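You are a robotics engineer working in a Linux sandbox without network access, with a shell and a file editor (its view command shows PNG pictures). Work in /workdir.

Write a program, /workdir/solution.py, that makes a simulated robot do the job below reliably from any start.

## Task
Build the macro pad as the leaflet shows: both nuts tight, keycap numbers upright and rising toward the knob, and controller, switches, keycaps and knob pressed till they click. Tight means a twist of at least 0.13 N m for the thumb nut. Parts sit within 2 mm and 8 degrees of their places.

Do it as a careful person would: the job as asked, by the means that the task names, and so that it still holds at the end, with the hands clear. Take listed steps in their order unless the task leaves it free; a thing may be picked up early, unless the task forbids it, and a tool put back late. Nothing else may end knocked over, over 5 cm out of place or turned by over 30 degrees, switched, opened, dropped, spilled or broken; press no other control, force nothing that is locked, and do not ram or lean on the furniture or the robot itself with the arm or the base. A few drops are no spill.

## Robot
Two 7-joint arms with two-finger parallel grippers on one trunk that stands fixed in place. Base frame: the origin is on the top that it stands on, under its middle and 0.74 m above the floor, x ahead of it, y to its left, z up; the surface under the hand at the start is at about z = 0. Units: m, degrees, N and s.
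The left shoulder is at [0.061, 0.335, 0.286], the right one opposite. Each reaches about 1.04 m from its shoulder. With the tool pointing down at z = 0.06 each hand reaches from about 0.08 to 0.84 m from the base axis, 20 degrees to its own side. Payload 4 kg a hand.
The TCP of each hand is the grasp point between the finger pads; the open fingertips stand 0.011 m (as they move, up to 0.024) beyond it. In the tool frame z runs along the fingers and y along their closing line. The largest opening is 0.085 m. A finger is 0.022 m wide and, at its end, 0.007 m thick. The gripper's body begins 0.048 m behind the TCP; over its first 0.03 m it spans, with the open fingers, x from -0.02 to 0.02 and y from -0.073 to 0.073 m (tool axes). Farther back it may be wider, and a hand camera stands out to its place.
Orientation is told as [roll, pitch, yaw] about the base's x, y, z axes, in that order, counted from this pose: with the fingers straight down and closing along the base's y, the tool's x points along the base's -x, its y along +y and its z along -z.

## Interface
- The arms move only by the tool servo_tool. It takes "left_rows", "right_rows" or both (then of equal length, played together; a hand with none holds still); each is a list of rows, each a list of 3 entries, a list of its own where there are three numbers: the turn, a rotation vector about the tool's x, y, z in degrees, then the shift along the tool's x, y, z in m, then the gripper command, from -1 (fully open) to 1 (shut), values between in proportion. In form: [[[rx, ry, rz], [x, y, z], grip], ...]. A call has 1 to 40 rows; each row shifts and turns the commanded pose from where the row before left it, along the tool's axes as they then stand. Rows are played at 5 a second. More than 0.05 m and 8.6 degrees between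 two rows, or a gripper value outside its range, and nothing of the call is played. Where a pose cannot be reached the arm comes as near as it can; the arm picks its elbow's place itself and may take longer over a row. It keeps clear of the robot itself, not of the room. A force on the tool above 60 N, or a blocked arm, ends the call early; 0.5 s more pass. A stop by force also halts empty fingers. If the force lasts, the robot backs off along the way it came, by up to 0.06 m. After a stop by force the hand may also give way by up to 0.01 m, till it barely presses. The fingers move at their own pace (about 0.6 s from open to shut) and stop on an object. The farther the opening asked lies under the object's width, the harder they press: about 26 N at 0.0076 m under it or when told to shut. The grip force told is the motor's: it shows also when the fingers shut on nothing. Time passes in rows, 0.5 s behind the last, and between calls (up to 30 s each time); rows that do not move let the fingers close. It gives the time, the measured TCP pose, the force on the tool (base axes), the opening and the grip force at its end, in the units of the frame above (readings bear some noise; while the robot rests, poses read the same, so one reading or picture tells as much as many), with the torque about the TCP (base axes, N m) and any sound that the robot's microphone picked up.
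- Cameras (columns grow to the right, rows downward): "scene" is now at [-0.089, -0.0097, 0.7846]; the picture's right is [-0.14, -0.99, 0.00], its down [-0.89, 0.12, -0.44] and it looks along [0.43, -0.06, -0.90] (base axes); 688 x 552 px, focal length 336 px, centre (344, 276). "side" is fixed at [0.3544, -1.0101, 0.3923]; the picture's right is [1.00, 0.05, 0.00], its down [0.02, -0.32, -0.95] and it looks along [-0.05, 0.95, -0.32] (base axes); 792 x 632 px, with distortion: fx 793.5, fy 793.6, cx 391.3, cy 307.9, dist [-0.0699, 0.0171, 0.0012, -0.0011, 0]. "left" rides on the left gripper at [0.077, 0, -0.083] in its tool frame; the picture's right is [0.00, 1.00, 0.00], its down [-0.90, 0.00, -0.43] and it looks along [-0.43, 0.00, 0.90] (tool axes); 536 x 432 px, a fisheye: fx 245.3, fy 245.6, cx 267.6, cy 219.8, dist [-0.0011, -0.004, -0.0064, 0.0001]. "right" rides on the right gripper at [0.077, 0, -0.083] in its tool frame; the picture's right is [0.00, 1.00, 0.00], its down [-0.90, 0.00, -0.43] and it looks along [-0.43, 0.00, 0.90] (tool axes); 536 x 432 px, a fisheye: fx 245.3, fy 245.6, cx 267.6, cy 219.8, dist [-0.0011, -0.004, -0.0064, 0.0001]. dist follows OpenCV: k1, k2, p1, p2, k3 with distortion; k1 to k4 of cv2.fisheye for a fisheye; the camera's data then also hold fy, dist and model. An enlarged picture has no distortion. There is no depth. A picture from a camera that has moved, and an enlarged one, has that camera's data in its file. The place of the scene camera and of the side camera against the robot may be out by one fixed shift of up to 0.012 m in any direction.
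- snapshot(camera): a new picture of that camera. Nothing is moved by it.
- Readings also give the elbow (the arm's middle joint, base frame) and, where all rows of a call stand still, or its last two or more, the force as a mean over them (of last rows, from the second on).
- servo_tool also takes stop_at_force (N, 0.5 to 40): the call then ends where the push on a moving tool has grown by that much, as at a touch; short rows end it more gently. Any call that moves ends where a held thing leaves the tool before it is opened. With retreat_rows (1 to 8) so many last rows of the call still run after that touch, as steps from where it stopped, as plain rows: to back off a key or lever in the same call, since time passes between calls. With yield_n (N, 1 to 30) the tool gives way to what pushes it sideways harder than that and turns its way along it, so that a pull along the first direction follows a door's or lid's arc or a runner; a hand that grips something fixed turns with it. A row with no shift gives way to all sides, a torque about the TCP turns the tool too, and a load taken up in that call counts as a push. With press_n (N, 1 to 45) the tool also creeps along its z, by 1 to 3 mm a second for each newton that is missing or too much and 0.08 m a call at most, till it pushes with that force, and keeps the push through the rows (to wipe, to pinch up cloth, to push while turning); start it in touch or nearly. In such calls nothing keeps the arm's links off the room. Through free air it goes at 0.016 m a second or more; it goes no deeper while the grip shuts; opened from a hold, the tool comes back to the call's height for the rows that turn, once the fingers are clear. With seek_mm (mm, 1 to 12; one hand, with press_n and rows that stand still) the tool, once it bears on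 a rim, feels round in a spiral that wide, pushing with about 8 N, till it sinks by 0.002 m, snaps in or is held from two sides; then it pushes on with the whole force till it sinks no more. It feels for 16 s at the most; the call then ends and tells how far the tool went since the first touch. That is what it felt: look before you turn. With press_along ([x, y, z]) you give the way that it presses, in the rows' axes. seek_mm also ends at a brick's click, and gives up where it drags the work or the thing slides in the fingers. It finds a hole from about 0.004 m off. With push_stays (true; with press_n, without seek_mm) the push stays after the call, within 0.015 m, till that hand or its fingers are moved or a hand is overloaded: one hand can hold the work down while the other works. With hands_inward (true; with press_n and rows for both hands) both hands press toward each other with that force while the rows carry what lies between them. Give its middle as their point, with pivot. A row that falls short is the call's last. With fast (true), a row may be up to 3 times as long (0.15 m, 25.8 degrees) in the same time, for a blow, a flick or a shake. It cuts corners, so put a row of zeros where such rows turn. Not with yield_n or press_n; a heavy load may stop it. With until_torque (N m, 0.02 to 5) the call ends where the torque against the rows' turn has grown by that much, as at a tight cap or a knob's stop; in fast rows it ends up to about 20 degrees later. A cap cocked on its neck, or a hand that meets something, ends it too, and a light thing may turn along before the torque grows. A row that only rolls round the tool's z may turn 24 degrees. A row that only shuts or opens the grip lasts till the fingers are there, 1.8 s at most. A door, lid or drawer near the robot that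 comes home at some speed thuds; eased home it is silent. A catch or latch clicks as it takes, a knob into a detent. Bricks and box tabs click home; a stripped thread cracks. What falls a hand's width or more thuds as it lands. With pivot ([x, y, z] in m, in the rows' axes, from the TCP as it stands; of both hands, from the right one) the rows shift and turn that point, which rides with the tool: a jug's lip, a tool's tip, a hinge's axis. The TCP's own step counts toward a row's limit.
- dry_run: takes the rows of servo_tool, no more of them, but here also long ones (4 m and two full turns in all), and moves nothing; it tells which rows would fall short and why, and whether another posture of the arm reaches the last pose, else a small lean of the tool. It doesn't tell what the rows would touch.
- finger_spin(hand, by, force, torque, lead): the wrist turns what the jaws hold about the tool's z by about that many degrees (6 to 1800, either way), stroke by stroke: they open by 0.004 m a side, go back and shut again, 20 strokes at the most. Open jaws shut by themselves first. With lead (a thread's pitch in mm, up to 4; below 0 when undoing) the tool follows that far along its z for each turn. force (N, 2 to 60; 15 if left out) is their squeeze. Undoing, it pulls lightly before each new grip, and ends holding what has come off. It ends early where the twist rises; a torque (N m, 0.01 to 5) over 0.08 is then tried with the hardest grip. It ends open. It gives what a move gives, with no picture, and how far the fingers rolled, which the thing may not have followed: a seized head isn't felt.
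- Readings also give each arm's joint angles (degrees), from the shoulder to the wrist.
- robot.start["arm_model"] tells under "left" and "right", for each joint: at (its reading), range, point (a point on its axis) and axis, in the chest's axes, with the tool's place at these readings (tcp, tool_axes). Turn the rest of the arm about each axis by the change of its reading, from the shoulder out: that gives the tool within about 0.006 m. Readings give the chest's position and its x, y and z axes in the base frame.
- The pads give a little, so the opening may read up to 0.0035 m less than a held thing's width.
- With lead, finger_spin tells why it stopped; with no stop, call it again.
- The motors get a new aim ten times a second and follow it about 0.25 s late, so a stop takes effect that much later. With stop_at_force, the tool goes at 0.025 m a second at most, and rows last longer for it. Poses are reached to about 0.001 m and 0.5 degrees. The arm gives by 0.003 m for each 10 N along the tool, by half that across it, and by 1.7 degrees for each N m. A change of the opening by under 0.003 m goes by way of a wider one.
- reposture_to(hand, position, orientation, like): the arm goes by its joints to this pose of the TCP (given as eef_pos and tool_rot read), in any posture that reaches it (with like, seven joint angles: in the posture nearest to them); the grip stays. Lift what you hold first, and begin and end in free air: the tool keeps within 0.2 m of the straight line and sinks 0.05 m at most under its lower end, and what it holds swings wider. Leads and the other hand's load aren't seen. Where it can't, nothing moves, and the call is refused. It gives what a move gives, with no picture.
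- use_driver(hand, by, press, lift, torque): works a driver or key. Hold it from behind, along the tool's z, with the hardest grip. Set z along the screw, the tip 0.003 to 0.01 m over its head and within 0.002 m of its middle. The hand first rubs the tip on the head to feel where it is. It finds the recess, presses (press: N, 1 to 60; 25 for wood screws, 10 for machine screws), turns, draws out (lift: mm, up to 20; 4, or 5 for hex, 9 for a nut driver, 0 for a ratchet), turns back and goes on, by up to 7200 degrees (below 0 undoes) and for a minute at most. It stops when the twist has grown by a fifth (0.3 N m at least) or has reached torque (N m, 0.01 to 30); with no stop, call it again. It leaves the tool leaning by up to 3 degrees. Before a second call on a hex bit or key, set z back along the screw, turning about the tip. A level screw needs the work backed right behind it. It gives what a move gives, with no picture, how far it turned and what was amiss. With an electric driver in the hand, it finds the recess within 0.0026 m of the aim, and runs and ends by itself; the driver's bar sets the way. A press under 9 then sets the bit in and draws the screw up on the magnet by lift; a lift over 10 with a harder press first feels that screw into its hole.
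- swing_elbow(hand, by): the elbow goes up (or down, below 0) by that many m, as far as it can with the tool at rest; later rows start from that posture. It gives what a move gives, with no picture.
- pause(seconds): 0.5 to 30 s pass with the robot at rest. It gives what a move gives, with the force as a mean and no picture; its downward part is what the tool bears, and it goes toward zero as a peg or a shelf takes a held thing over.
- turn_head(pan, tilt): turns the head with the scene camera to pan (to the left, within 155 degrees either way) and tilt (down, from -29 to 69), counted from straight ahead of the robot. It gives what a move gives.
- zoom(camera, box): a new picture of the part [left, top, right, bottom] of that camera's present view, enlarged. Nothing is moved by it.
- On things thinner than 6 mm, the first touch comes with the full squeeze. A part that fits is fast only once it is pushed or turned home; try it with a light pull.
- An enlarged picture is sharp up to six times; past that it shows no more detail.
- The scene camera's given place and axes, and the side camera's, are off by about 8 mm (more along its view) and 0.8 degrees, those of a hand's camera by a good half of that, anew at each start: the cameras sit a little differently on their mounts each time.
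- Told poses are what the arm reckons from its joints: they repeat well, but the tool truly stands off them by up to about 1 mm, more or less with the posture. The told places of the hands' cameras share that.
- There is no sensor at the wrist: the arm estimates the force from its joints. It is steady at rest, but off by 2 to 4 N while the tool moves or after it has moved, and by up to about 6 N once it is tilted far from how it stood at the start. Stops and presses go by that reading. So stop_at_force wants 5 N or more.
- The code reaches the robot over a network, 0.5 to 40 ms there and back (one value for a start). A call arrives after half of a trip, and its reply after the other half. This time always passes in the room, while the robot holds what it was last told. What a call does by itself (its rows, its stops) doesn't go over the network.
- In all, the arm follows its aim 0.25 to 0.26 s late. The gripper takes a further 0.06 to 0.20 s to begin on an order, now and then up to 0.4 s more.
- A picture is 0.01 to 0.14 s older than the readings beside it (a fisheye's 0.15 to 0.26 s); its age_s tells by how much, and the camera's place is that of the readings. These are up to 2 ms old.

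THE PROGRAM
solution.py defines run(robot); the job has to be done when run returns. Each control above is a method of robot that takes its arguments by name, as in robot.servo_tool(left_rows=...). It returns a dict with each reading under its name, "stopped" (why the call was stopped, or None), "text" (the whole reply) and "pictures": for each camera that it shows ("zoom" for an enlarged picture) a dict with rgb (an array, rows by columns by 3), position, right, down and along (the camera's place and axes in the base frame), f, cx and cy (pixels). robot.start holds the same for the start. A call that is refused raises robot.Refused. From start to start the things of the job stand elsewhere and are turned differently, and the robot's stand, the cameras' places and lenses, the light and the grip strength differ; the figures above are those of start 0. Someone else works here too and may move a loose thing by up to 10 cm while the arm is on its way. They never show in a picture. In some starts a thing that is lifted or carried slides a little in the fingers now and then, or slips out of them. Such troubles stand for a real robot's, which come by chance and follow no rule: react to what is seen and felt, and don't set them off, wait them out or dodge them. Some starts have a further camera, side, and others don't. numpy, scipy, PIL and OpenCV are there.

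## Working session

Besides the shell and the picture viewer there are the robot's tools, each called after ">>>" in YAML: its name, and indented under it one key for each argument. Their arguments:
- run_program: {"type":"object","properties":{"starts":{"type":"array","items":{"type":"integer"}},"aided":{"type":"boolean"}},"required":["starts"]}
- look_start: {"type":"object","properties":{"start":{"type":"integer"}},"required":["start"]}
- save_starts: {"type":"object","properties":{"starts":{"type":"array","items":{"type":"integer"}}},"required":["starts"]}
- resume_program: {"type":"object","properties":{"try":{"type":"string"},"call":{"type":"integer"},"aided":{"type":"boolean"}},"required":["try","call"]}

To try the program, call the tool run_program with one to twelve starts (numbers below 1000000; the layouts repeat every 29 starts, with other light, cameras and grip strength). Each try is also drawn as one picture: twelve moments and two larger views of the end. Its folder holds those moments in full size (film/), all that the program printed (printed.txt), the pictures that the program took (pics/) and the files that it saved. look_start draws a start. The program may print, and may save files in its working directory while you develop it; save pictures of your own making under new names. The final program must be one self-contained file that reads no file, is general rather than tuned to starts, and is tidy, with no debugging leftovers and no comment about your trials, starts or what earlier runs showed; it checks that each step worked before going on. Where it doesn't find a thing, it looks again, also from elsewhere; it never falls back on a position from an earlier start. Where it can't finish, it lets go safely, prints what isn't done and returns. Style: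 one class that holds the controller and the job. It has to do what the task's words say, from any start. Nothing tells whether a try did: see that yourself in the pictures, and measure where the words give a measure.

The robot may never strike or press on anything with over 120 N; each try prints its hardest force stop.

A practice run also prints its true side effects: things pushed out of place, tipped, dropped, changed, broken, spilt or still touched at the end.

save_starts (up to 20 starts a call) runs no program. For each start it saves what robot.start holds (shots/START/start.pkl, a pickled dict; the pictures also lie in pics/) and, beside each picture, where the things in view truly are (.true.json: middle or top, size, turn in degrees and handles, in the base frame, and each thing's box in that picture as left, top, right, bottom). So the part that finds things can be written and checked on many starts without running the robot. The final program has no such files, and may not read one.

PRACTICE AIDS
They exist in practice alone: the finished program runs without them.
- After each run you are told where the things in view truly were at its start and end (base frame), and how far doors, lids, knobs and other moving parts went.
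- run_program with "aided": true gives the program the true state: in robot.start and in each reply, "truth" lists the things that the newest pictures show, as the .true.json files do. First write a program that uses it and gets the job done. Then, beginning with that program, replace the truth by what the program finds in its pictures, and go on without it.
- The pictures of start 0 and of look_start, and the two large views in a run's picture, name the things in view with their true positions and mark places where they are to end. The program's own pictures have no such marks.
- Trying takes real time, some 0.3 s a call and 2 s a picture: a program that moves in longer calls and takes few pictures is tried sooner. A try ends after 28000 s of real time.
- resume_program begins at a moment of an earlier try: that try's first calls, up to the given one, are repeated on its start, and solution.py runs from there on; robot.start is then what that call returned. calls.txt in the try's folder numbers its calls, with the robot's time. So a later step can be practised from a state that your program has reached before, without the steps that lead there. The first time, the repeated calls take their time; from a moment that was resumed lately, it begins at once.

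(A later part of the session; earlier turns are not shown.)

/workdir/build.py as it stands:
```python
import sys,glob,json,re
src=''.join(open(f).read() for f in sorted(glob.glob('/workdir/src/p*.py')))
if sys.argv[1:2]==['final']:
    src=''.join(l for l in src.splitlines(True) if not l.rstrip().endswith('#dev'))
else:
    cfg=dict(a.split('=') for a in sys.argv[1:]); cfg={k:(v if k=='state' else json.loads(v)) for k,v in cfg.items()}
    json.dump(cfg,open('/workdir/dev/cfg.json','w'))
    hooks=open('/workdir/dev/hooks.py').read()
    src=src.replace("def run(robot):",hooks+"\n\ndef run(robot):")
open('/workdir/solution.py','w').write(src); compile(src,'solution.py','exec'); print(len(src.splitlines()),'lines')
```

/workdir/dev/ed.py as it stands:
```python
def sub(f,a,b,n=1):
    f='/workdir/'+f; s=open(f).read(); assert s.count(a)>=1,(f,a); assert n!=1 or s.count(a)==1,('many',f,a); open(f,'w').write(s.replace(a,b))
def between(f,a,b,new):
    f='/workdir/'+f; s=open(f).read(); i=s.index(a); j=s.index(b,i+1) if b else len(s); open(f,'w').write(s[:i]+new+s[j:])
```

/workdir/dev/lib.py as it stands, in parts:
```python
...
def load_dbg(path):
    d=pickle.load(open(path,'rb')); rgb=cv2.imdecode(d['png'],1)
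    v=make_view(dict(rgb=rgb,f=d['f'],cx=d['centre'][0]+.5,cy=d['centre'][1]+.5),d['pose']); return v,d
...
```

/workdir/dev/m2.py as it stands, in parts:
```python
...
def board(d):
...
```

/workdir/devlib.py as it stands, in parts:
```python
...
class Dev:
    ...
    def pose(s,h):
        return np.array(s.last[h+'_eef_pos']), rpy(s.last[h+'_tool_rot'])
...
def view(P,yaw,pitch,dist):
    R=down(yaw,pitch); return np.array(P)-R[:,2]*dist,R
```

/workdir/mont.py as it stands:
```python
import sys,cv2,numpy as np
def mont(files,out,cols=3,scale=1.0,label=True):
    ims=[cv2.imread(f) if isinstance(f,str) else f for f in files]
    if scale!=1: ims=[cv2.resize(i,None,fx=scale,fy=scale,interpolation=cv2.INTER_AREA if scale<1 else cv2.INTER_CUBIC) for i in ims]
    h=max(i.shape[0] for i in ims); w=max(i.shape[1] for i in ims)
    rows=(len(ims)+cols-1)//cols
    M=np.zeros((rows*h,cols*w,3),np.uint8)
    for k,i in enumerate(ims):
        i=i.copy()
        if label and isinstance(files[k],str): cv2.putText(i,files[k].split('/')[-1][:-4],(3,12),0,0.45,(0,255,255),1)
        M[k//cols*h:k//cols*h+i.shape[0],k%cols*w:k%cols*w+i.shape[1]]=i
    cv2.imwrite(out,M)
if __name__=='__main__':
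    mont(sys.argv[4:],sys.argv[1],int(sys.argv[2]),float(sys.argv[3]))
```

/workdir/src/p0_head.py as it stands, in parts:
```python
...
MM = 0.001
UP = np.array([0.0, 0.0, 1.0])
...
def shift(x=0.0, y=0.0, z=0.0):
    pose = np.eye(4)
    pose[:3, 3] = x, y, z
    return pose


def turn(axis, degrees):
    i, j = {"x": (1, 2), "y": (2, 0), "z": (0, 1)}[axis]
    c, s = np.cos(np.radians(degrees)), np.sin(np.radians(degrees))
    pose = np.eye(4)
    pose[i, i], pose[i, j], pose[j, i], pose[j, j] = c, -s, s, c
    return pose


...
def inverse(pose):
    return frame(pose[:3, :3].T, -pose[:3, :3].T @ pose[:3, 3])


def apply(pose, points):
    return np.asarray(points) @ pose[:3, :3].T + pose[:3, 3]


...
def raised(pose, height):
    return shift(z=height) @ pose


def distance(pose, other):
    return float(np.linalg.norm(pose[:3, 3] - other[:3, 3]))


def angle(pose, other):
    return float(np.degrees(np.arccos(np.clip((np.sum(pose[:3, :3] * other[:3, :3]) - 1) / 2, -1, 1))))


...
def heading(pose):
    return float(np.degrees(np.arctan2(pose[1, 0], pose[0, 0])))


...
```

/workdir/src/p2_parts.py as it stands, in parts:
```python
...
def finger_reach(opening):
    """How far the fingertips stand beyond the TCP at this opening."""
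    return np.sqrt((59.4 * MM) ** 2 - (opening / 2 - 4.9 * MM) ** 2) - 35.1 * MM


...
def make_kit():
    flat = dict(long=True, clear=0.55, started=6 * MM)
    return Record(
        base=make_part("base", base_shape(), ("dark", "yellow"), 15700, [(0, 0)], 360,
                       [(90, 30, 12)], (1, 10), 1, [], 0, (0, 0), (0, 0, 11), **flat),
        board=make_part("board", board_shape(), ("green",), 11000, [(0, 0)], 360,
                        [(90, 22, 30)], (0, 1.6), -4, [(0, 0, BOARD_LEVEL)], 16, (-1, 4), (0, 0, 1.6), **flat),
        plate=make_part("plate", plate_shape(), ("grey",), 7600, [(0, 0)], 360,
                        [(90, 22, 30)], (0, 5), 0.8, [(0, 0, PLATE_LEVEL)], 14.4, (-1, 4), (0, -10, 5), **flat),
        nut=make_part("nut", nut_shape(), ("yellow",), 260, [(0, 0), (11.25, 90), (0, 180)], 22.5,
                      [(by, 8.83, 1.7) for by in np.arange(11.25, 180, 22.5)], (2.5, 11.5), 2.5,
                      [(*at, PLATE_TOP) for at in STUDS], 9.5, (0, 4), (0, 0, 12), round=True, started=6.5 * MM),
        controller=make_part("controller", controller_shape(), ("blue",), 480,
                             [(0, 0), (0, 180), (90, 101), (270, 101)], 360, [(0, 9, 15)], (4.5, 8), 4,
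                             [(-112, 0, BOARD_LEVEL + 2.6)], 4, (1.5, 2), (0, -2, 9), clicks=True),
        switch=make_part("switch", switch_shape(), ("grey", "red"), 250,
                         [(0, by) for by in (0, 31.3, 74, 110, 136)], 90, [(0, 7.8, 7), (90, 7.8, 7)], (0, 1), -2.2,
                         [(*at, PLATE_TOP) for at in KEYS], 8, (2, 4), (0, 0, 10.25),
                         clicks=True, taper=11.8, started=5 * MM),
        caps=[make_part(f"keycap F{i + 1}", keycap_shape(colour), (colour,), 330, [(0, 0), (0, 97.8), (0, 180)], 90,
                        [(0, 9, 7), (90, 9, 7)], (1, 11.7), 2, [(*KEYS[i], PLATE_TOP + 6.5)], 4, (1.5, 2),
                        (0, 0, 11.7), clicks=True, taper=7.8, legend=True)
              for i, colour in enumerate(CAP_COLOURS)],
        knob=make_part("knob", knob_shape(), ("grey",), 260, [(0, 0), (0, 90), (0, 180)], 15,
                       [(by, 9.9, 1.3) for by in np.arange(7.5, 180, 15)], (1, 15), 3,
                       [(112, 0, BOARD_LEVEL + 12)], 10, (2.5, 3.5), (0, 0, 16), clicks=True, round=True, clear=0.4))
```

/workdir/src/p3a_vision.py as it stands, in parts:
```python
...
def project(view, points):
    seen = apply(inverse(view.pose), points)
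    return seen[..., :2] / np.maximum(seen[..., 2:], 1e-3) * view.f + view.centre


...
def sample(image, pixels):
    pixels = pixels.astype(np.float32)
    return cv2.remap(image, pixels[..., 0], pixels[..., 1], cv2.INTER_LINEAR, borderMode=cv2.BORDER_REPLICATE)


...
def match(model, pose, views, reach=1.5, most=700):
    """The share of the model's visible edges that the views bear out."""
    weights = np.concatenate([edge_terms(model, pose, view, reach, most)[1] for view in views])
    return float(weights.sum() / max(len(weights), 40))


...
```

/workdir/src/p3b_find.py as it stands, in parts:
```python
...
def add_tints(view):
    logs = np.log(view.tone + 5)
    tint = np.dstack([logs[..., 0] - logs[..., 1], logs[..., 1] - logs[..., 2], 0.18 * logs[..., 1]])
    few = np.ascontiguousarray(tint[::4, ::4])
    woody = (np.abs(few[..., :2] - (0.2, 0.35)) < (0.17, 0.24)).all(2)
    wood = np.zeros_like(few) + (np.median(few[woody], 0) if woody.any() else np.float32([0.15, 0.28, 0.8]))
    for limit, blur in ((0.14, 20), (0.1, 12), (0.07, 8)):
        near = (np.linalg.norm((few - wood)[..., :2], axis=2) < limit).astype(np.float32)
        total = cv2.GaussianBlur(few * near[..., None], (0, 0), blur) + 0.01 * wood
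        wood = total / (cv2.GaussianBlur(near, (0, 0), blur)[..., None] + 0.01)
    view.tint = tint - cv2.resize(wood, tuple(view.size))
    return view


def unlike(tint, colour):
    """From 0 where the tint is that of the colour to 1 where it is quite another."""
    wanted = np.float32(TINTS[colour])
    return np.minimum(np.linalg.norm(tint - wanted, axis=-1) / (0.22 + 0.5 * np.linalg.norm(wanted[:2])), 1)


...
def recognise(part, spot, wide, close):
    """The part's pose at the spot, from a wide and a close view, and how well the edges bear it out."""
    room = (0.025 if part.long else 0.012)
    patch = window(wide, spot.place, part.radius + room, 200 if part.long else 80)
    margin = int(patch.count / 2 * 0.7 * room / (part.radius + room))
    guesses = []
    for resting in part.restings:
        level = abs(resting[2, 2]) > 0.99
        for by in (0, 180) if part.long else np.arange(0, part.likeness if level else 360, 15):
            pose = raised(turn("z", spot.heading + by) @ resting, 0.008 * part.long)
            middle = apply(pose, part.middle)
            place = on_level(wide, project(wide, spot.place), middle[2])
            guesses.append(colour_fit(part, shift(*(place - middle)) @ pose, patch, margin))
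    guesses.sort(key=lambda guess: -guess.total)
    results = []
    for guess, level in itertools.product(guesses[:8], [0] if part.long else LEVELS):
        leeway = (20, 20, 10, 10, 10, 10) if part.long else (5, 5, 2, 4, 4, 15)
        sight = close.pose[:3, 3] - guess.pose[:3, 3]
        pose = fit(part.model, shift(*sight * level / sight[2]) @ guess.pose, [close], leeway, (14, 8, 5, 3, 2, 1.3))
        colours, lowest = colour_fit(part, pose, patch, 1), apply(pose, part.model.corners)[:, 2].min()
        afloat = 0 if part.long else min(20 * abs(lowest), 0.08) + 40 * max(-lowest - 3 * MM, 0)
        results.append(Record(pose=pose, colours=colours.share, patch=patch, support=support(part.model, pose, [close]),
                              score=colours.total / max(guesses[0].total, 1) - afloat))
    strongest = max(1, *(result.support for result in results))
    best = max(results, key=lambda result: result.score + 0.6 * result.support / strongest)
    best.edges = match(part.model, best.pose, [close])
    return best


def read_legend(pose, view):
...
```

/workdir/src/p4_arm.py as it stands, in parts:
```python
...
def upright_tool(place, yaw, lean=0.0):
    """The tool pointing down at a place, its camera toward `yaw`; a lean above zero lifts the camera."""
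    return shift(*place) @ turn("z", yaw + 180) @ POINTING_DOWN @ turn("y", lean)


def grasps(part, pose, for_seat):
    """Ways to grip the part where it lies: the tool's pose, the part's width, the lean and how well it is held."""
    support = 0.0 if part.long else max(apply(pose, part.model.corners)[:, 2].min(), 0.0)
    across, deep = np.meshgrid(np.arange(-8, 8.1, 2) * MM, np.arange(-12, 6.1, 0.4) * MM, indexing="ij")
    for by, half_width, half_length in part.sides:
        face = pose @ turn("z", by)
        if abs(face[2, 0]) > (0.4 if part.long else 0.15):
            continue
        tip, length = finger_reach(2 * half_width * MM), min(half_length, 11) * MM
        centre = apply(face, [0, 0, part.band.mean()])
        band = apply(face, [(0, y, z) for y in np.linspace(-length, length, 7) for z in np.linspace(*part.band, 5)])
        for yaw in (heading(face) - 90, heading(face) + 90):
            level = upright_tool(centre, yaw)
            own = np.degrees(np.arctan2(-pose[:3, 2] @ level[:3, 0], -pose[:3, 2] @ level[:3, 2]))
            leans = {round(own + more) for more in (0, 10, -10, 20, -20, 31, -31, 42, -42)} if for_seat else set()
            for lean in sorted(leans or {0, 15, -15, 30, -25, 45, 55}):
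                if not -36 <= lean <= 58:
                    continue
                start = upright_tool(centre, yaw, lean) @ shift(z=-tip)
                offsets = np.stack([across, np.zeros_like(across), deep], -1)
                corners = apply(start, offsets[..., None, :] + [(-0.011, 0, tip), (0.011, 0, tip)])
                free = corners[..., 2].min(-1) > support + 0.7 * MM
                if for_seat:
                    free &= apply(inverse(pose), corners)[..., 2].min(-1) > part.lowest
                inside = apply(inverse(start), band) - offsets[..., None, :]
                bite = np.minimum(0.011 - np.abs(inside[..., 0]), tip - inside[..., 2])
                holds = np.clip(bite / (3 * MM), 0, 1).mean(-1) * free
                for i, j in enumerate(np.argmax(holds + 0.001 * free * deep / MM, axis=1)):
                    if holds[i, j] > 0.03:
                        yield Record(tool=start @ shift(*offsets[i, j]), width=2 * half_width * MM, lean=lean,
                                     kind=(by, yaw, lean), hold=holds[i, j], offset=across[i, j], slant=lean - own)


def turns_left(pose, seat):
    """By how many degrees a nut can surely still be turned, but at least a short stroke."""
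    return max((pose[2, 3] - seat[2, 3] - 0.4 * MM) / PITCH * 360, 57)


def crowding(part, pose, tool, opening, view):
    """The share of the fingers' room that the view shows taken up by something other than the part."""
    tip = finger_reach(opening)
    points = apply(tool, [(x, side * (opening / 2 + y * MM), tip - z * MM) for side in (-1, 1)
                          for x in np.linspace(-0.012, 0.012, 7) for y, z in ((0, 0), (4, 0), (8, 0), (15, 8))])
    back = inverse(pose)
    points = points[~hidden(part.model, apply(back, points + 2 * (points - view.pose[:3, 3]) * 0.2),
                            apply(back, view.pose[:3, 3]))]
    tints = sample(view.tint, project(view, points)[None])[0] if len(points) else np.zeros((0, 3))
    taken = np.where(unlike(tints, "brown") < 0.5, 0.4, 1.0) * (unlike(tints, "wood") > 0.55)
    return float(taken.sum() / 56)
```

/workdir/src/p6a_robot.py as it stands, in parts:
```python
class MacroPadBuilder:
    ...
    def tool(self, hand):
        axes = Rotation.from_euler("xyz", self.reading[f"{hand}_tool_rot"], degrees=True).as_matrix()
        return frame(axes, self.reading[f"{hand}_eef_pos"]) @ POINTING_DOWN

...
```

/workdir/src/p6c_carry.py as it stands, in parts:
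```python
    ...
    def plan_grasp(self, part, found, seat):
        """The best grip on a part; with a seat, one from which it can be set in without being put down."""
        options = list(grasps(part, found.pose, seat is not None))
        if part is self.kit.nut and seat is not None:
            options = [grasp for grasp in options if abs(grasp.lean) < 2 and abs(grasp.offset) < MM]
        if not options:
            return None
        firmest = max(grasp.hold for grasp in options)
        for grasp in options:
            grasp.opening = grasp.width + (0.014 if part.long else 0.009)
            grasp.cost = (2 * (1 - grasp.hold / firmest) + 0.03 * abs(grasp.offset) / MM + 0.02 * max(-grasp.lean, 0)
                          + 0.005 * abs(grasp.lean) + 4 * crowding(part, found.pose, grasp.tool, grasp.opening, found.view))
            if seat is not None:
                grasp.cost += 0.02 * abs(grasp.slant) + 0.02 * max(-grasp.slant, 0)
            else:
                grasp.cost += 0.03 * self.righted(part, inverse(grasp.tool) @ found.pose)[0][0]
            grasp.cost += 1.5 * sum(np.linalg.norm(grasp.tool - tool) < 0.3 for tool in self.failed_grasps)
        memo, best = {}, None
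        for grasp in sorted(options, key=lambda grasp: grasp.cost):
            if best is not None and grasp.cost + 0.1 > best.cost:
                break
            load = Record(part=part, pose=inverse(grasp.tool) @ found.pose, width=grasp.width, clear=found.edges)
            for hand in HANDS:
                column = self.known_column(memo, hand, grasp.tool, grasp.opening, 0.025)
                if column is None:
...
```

View /tmp/m.png

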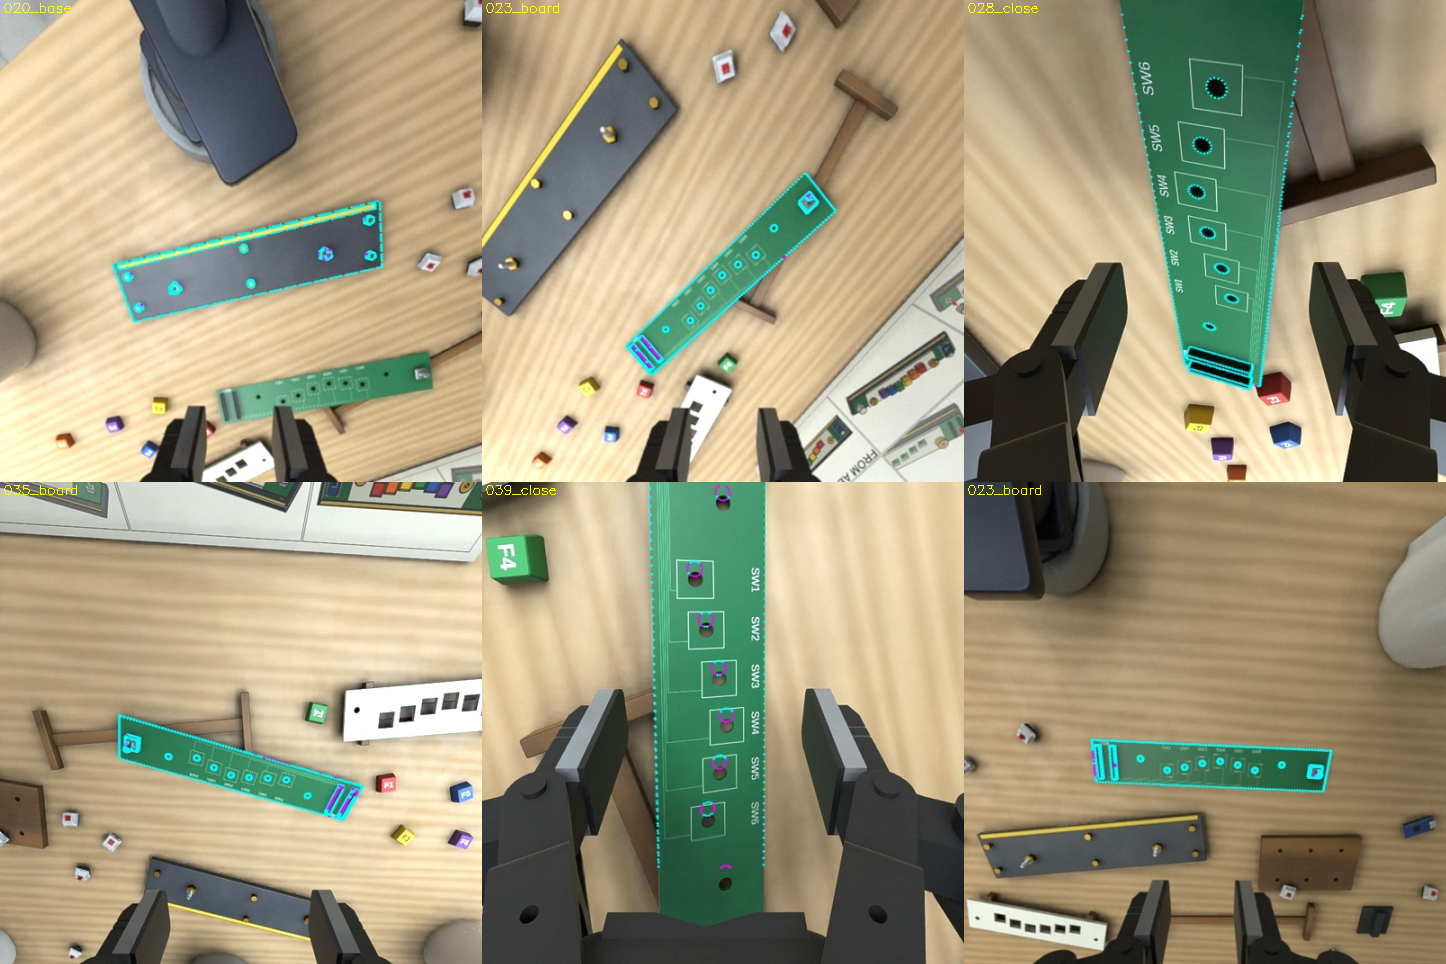

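```bash
cd /workdir; cat > /tmp/e1.py <<'EOF'
exec(open('dev/ed.py').read())
between('src/p4_arm.py',"def grasps(","def turns_left",'''def grasps(part, pose, for_seat):
    """Ways to grip the part where it lies: the tool's pose, the part's width, the lean and how well it is held."""
    floor = 0.0 if part.long else max(apply(pose, part.model.corners)[:, 2].min(), 0.0)
    across, deep = np.meshgrid([0] if part.long else np.arange(-8, 8.1, 2), np.arange(-12, 6.1, 0.4), indexing="ij")
    offsets = np.stack([across, np.zeros_like(across), deep], -1) * MM
    for (by, half_width, half_length), along in itertools.product(part.sides, range(-60, 61, 15) if part.long else [0]):
        face = pose @ turn("z", by) @ shift(y=along * MM)
        if abs(face[2, 0]) > (0.5 if part.long else 0.15) or abs(along) > half_length:
            continue
        tip, length = finger_reach(2 * half_width * MM), min(half_length, 11) * MM
        centre = apply(face, [0, 0, part.band.mean()])
        band = apply(face, [(0, y, z) for y in np.linspace(-length, length, 7) for z in np.linspace(*part.band, 5)])
        if part.long:
            band = band - UP * abs(face[2, 0]) * half_width * MM
        for yaw in (heading(face) - 90, heading(face) + 90):
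            level = upright_tool(centre, yaw)
            own = np.degrees(np.arctan2(-pose[:3, 2] @ level[:3, 0], -pose[:3, 2] @ level[:3, 2]))
            leans = [own + more for more in (0, 10, -10, 20, -20, 31, -31, 42, -42)] if for_seat else [0, 15, -15, 30, -25, 45, 55]
            for lean in [own] if part.long else [round(lean) for lean in leans if -36 <= lean <= 58]:
                start = upright_tool(centre, yaw, lean) @ shift(z=-tip)
                corners = apply(start, offsets[..., None, :] + [(-0.011, 0, tip), (0.011, 0, tip)])
                free = corners[..., 2].min(-1) > floor + 0.7 * MM
                if for_seat:
                    free &= apply(inverse(pose), corners)[..., 2].min(-1) > part.lowest
                inside = apply(inverse(start), band) - offsets[..., None, :]
                bite = np.minimum(0.011 - np.abs(inside[..., 0]), tip - inside[..., 2])
                holds = np.clip(bite / (3 * MM), 0, 1).mean(-1) * free
                for i, j in enumerate(np.argmax(holds + 0.001 * free * deep, axis=1)):
                    if holds[i, j] > 0.02:
                        yield Record(tool=start @ shift(*offsets[i, j]), width=2 * half_width * MM, lean=lean,
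                                     kind=(by, yaw, lean, along),  #dev
                                     hold=holds[i, j], offset=abs(across[i, j]) + abs(along) / 4, slant=lean - own)


''')
sub('src/p4_arm.py',"    taken = np.where(unlike(tints, \"brown\") < 0.5, 0.4, 1.0) * (unlike(tints, \"wood\") > 0.55)\n","    low = (unlike(tints, \"brown\") < 0.5) & (apply(tool, (0, 0, tip))[2] > 0.007)\n    taken = np.where(low, 0.4, 1.0) * (unlike(tints, \"wood\") > 0.55)\n")
sub('src/p6c_carry.py',"abs(grasp.offset) < MM]","grasp.offset < 1]")
sub('src/p6c_carry.py',"0.03 * abs(grasp.offset) / MM","0.03 * grasp.offset")
sub('src/p6c_carry.py',"            grasp.cost += 1.5 * sum(np.linalg.norm(grasp.tool - tool) < 0.3 for tool in self.failed_grasps)","            grasp.cost += 1.5 * sum(distance(grasp.tool, tool) < 0.02 and abs(grasp.tool[:3, 1] @ tool[:3, 1]) > 0.9\n                                    and (part.long or angle(grasp.tool, tool) < 12) for tool in self.failed_grasps)")
sub('src/p3b_find.py','''    best.edges = match(part.model, best.pose, [close])
''','''    best.edges = match(part.model, best.pose, [close])
    sight, lowest = close.pose[:3, 3] - best.pose[:3, 3], apply(best.pose, part.model.corners)[:, 2].min()
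    best.pose = shift(*sight * max(-lowest, 0) / sight[2]) @ best.pose
''')
sub('src/p2_parts.py',"[(90, 22, 30)], (0, 1.6)","[(90, 22, 60)], (0, 1.6)")
EOF
python3 /tmp/e1.py; python3 build.py until=2; cat > /tmp/t.py <<'EOF'
exec(open('/workdir/dev/lib.py').read())
kit=make_kit()
for f in ['runs/024_start0/dbg/023_board.pkl','runs/024_start0/dbg/035_board.pkl','runs/024_start1/dbg/023_board.pkl']:
    v,d=load_dbg(f); add_tints(v); p=d['poses'][0]; p=raised(p,max(0,-apply(p,kit.board.model.corners)[:,2].min()))
    for seat in (True,False):
        print(f,seat,[(g.kind[3],round(g.lean),round(g.hold,2),round(apply(g.tool,(0,0,finger_reach(.044)))[2]*1000,1),round(crowding(kit.board,p,g.tool,0.058,v),2)) for g in list(grasps(kit.board,p,seat))[::2]])
EOF
python3 /tmp/t.py | sed 's/np.float64//g'
```

```text
1769 lines
runs/024_start0/dbg/023_board.pkl True []
runs/024_start0/dbg/023_board.pkl False [(-60, 1, (0.04), (4.0), 0.0), (-45, 1, (0.04), (3.7), 0.0), (-30, 1, (0.04), (3.5), 0.02), (-15, 1, (0.04), (3.2), 0.16), (0, 1, (0.04), (3.0), 0.07), (15, 1, (0.04), (2.7), 0.0), (30, 1, (0.04), (2.5), 0.0), (45, 1, (0.04), (2.2), 0.0), (60, 1, (0.04), (2.0), 0.0)]
runs/024_start0/dbg/035_board.pkl True []
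runs/024_start0/dbg/035_board.pkl False [(-60, 0, (0.06), (1.4), 0.0), (-45, 0, (0.06), (1.4), 0.0), (-30, 0, (0.06), (1.3), 0.0), (-15, 0, (0.06), (1.2), 0.07), (0, 0, (0.06), (1.2), 0.07), (15, 0, (0.06), (1.1), 0.0), (30, 0, (0.06), (1.1), 0.0), (45, 0, (0.06), (1.0), 0.0), (60, 0, (0.06), (1.0), 0.0)]
runs/024_start1/dbg/023_board.pkl True [(-60, 0, (0.1), (1.0), 0.0), (-45, 0, (0.1), (0.9), 0.0), (-30, 0, (0.1), (0.9), 0.0), (-15, 0, (0.1), (0.9), 0.0), (0, 0, (0.1), (0.8), 0.0), (15, 0, (0.1), (0.8), 0.0), (30, 0, (0.1), (0.8), 0.0), (45, 0, (0.05), (1.1), 0.0), (60, 0, (0.05), (1.1), 0.0)]
runs/024_start1/dbg/023_board.pkl False [(-60, 0, (0.1), (1.0), 0.0), (-45, 0, (0.1), (0.9), 0.0), (-30, 0, (0.1), (0.9), 0.0), (-15, 0, (0.1), (0.9), 0.0), (0, 0, (0.1), (0.8), 0.0), (15, 0, (0.1), (0.8), 0.0), (30, 0, (0.1), (0.8), 0.0), (45, 0, (0.05), (1.1), 0.0), (60, 0, (0.05), (1.1), 0.0)]
```

```bash
cd /workdir; cat > /tmp/t.py <<'EOF'
exec(open('/workdir/dev/lib.py').read())
kit=make_kit(); ims=[]
for f in ['runs/024_start0/dbg/023_board.pkl','runs/024_start0/dbg/035_board.pkl','runs/024_start1/dbg/023_board.pkl']:
    v,d=load_dbg(f); add_tints(v)
    u=unlike(v.tint,'wood'); b=unlike(v.tint,'brown')
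    ims+=[v.rgb[:,:,::-1].copy(),np.uint8(np.dstack([(u>0.55)*255,(u>0.4)*160,(b<0.5)*255]))]
mont(ims,'/tmp/m.png',2)
EOF
python3 /tmp/t.py
```

```text
(no output)
```

View /tmp/m.png

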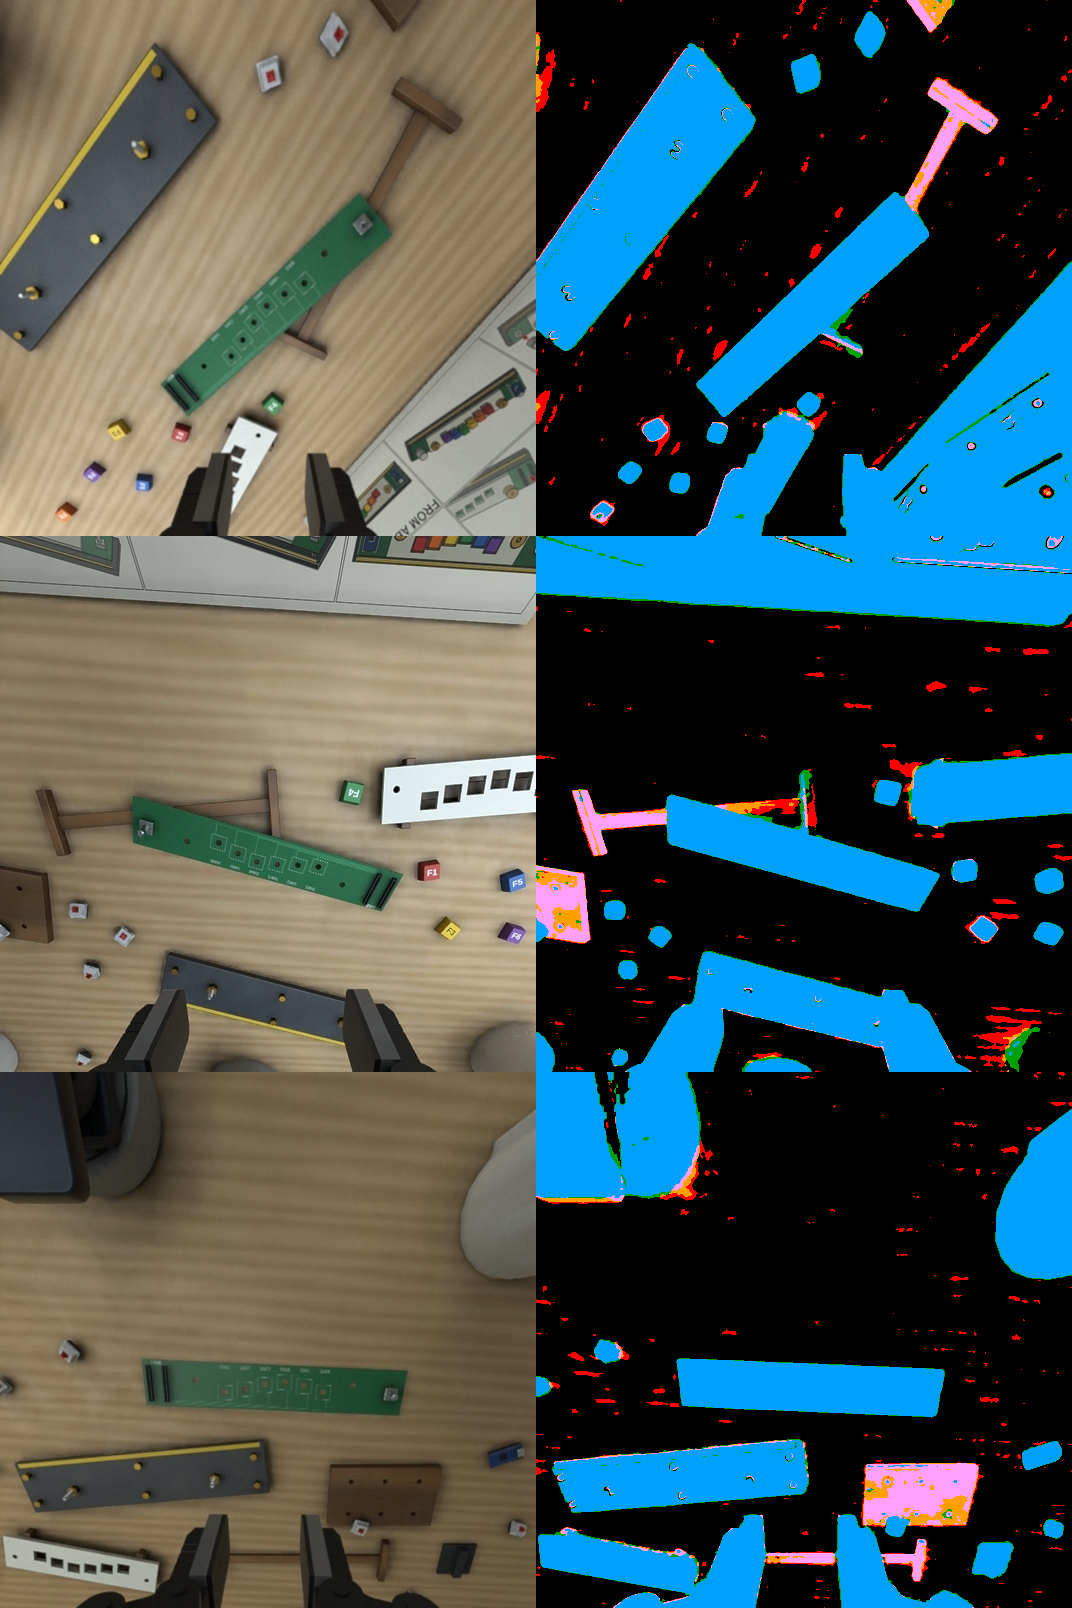

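```bash
cd /workdir; cat > /tmp/e1.py <<'EOF'
exec(open('dev/ed.py').read())
sub('src/p4_arm.py',"    across, deep = np.meshgrid([0] if part.long else np.arange(-8, 8.1, 2), np.arange(-12, 6.1, 0.4), indexing=\"ij\")\n","    across, deep = np.meshgrid([0] if part.long else np.arange(-8, 8.1, 2), np.arange(-12, 10.1, 0.4), indexing=\"ij\")\n")
sub('src/p4_arm.py',"                free = corners[..., 2].min(-1) > floor + 0.7 * MM\n","                free = (corners[..., 2].min(-1) > floor + 0.7 * MM) & (deep < 6.1 + 4 * part.long)\n")
between('src/p4_arm.py',"    tints = sample(view.tint, project(view, points)",None,'''    if not len(points):
        return 0.0
    pixels = project(view, points)[None]
    tints, sharp = sample(view.tint, pixels)[0], sample(view.sharpness, pixels)[0] > 0.045
    coloured = (unlike(tints, "wood") > 0.55) & (unlike(tints, "brown") > 0.5)
    wooden = (sharp | (unlike(tints, "wood") > 0.55)) * (0.4 if apply(tool, (0, 0, tip))[2] > 0.007 else 1.0)
    return float(np.maximum(coloured, wooden).sum() / 56)
''')
sub('src/p3b_find.py',"    view.tint = tint - cv2.resize(wood, tuple(view.size))\n","    view.tint = tint - cv2.resize(wood, tuple(view.size))\n    view.sharpness = cv2.dilate(np.hypot(*np.gradient(logs[..., 1])), np.ones((5, 5), np.uint8))\n")
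EOF
python3 /tmp/e1.py; tail -c 300 src/p4_arm.py; head -c 100 src/p6a_robot.py; python3 build.py until=2; cat > /tmp/t.py <<'EOF'
exec(open('/workdir/dev/lib.py').read())
kit=make_kit(); ims=[]
for f in ['runs/024_start0/dbg/023_board.pkl','runs/024_start0/dbg/035_board.pkl','runs/024_start1/dbg/023_board.pkl']:
    v,d=load_dbg(f); add_tints(v); p=d['poses'][0]; p=raised(p,max(0,-apply(p,kit.board.model.corners)[:,2].min()))
    print(f,[(g.kind[3],round(g.hold,2),round(apply(g.tool,(0,0,finger_reach(.044)))[2]*1000,1),round(crowding(kit.board,p,g.tool,0.058,v),2)) for g in list(grasps(kit.board,p,False))[::2]],np.percentile(v.sharpness[unlike(v.tint,'wood')<0.3],[50,90,97]))
EOF
python3 /tmp/t.py | sed 's/np.float64//g'
```

```text
ixels)[0], sample(view.sharpness, pixels)[0] > 0.045
    coloured = (unlike(tints, "wood") > 0.55) & (unlike(tints, "brown") > 0.5)
    wooden = (sharp | (unlike(tints, "wood") > 0.55)) * (0.4 if apply(tool, (0, 0, tip))[2] > 0.007 else 1.0)
    return float(np.maximum(coloured, wooden).sum() / 56)


class MacroPadBuilder:
    """Controls the robot and does the job."""

    def __init__(self, robo1773 lines
runs/024_start0/dbg/023_board.pkl [(-60, (0.62), (1.2), 0.18), (-45, (0.62), (0.9), 0.23), (-30, (0.54), (1.1), 0.32), (-15, (0.45), (1.2), 0.46), (0, (0.45), (1.0), 0.3), (15, (0.35), (1.1), 0.09), (30, (0.26), (1.3), 0.0), (45, (0.26), (1.0), 0.0), (60, (0.17), (1.2), 0.0)] [0.021 0.036 0.112]
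runs/024_start0/dbg/035_board.pkl [(-60, (0.12), (1.0), 0.27), (-45, (0.12), (1.0), 0.29), (-30, (0.12), (0.9), 0.39), (-15, (0.12), (0.8), 0.43), (0, (0.12), (0.8), 0.32), (15, (0.12), (0.7), 0.07), (30, (0.06), (1.1), 0.0), (45, (0.06), (1.0), 0.05), (60, (0.06), (1.0), 0.05)] [0.02  0.045 0.128]
runs/024_start1/dbg/023_board.pkl [(-60, (0.1), (1.0), 0.0), (-45, (0.1), (0.9), 0.0), (-30, (0.1), (0.9), 0.0), (-15, (0.1), (0.9), 0.0), (0, (0.1), (0.8), 0.05), (15, (0.1), (0.8), 0.12), (30, (0.1), (0.8), 0.11), (45, (0.05), (1.1), 0.04), (60, (0.05), (1.1), 0.0)] [0.02  0.038 0.126]
```

```bash
cd /workdir; cat > /tmp/e1.py <<'EOF'
exec(open('dev/ed.py').read())
sub('src/p4_arm.py',"> 0.045","> 0.06")
sub('src/p6c_carry.py',"grasp.cost = (2 * (1 - grasp.hold / firmest) +","grasp.cost = (2 * (1 - grasp.hold / firmest) * (not part.long) +")
EOF
python3 /tmp/e1.py; python3 build.py until=2
```

```text
1773 lines
```

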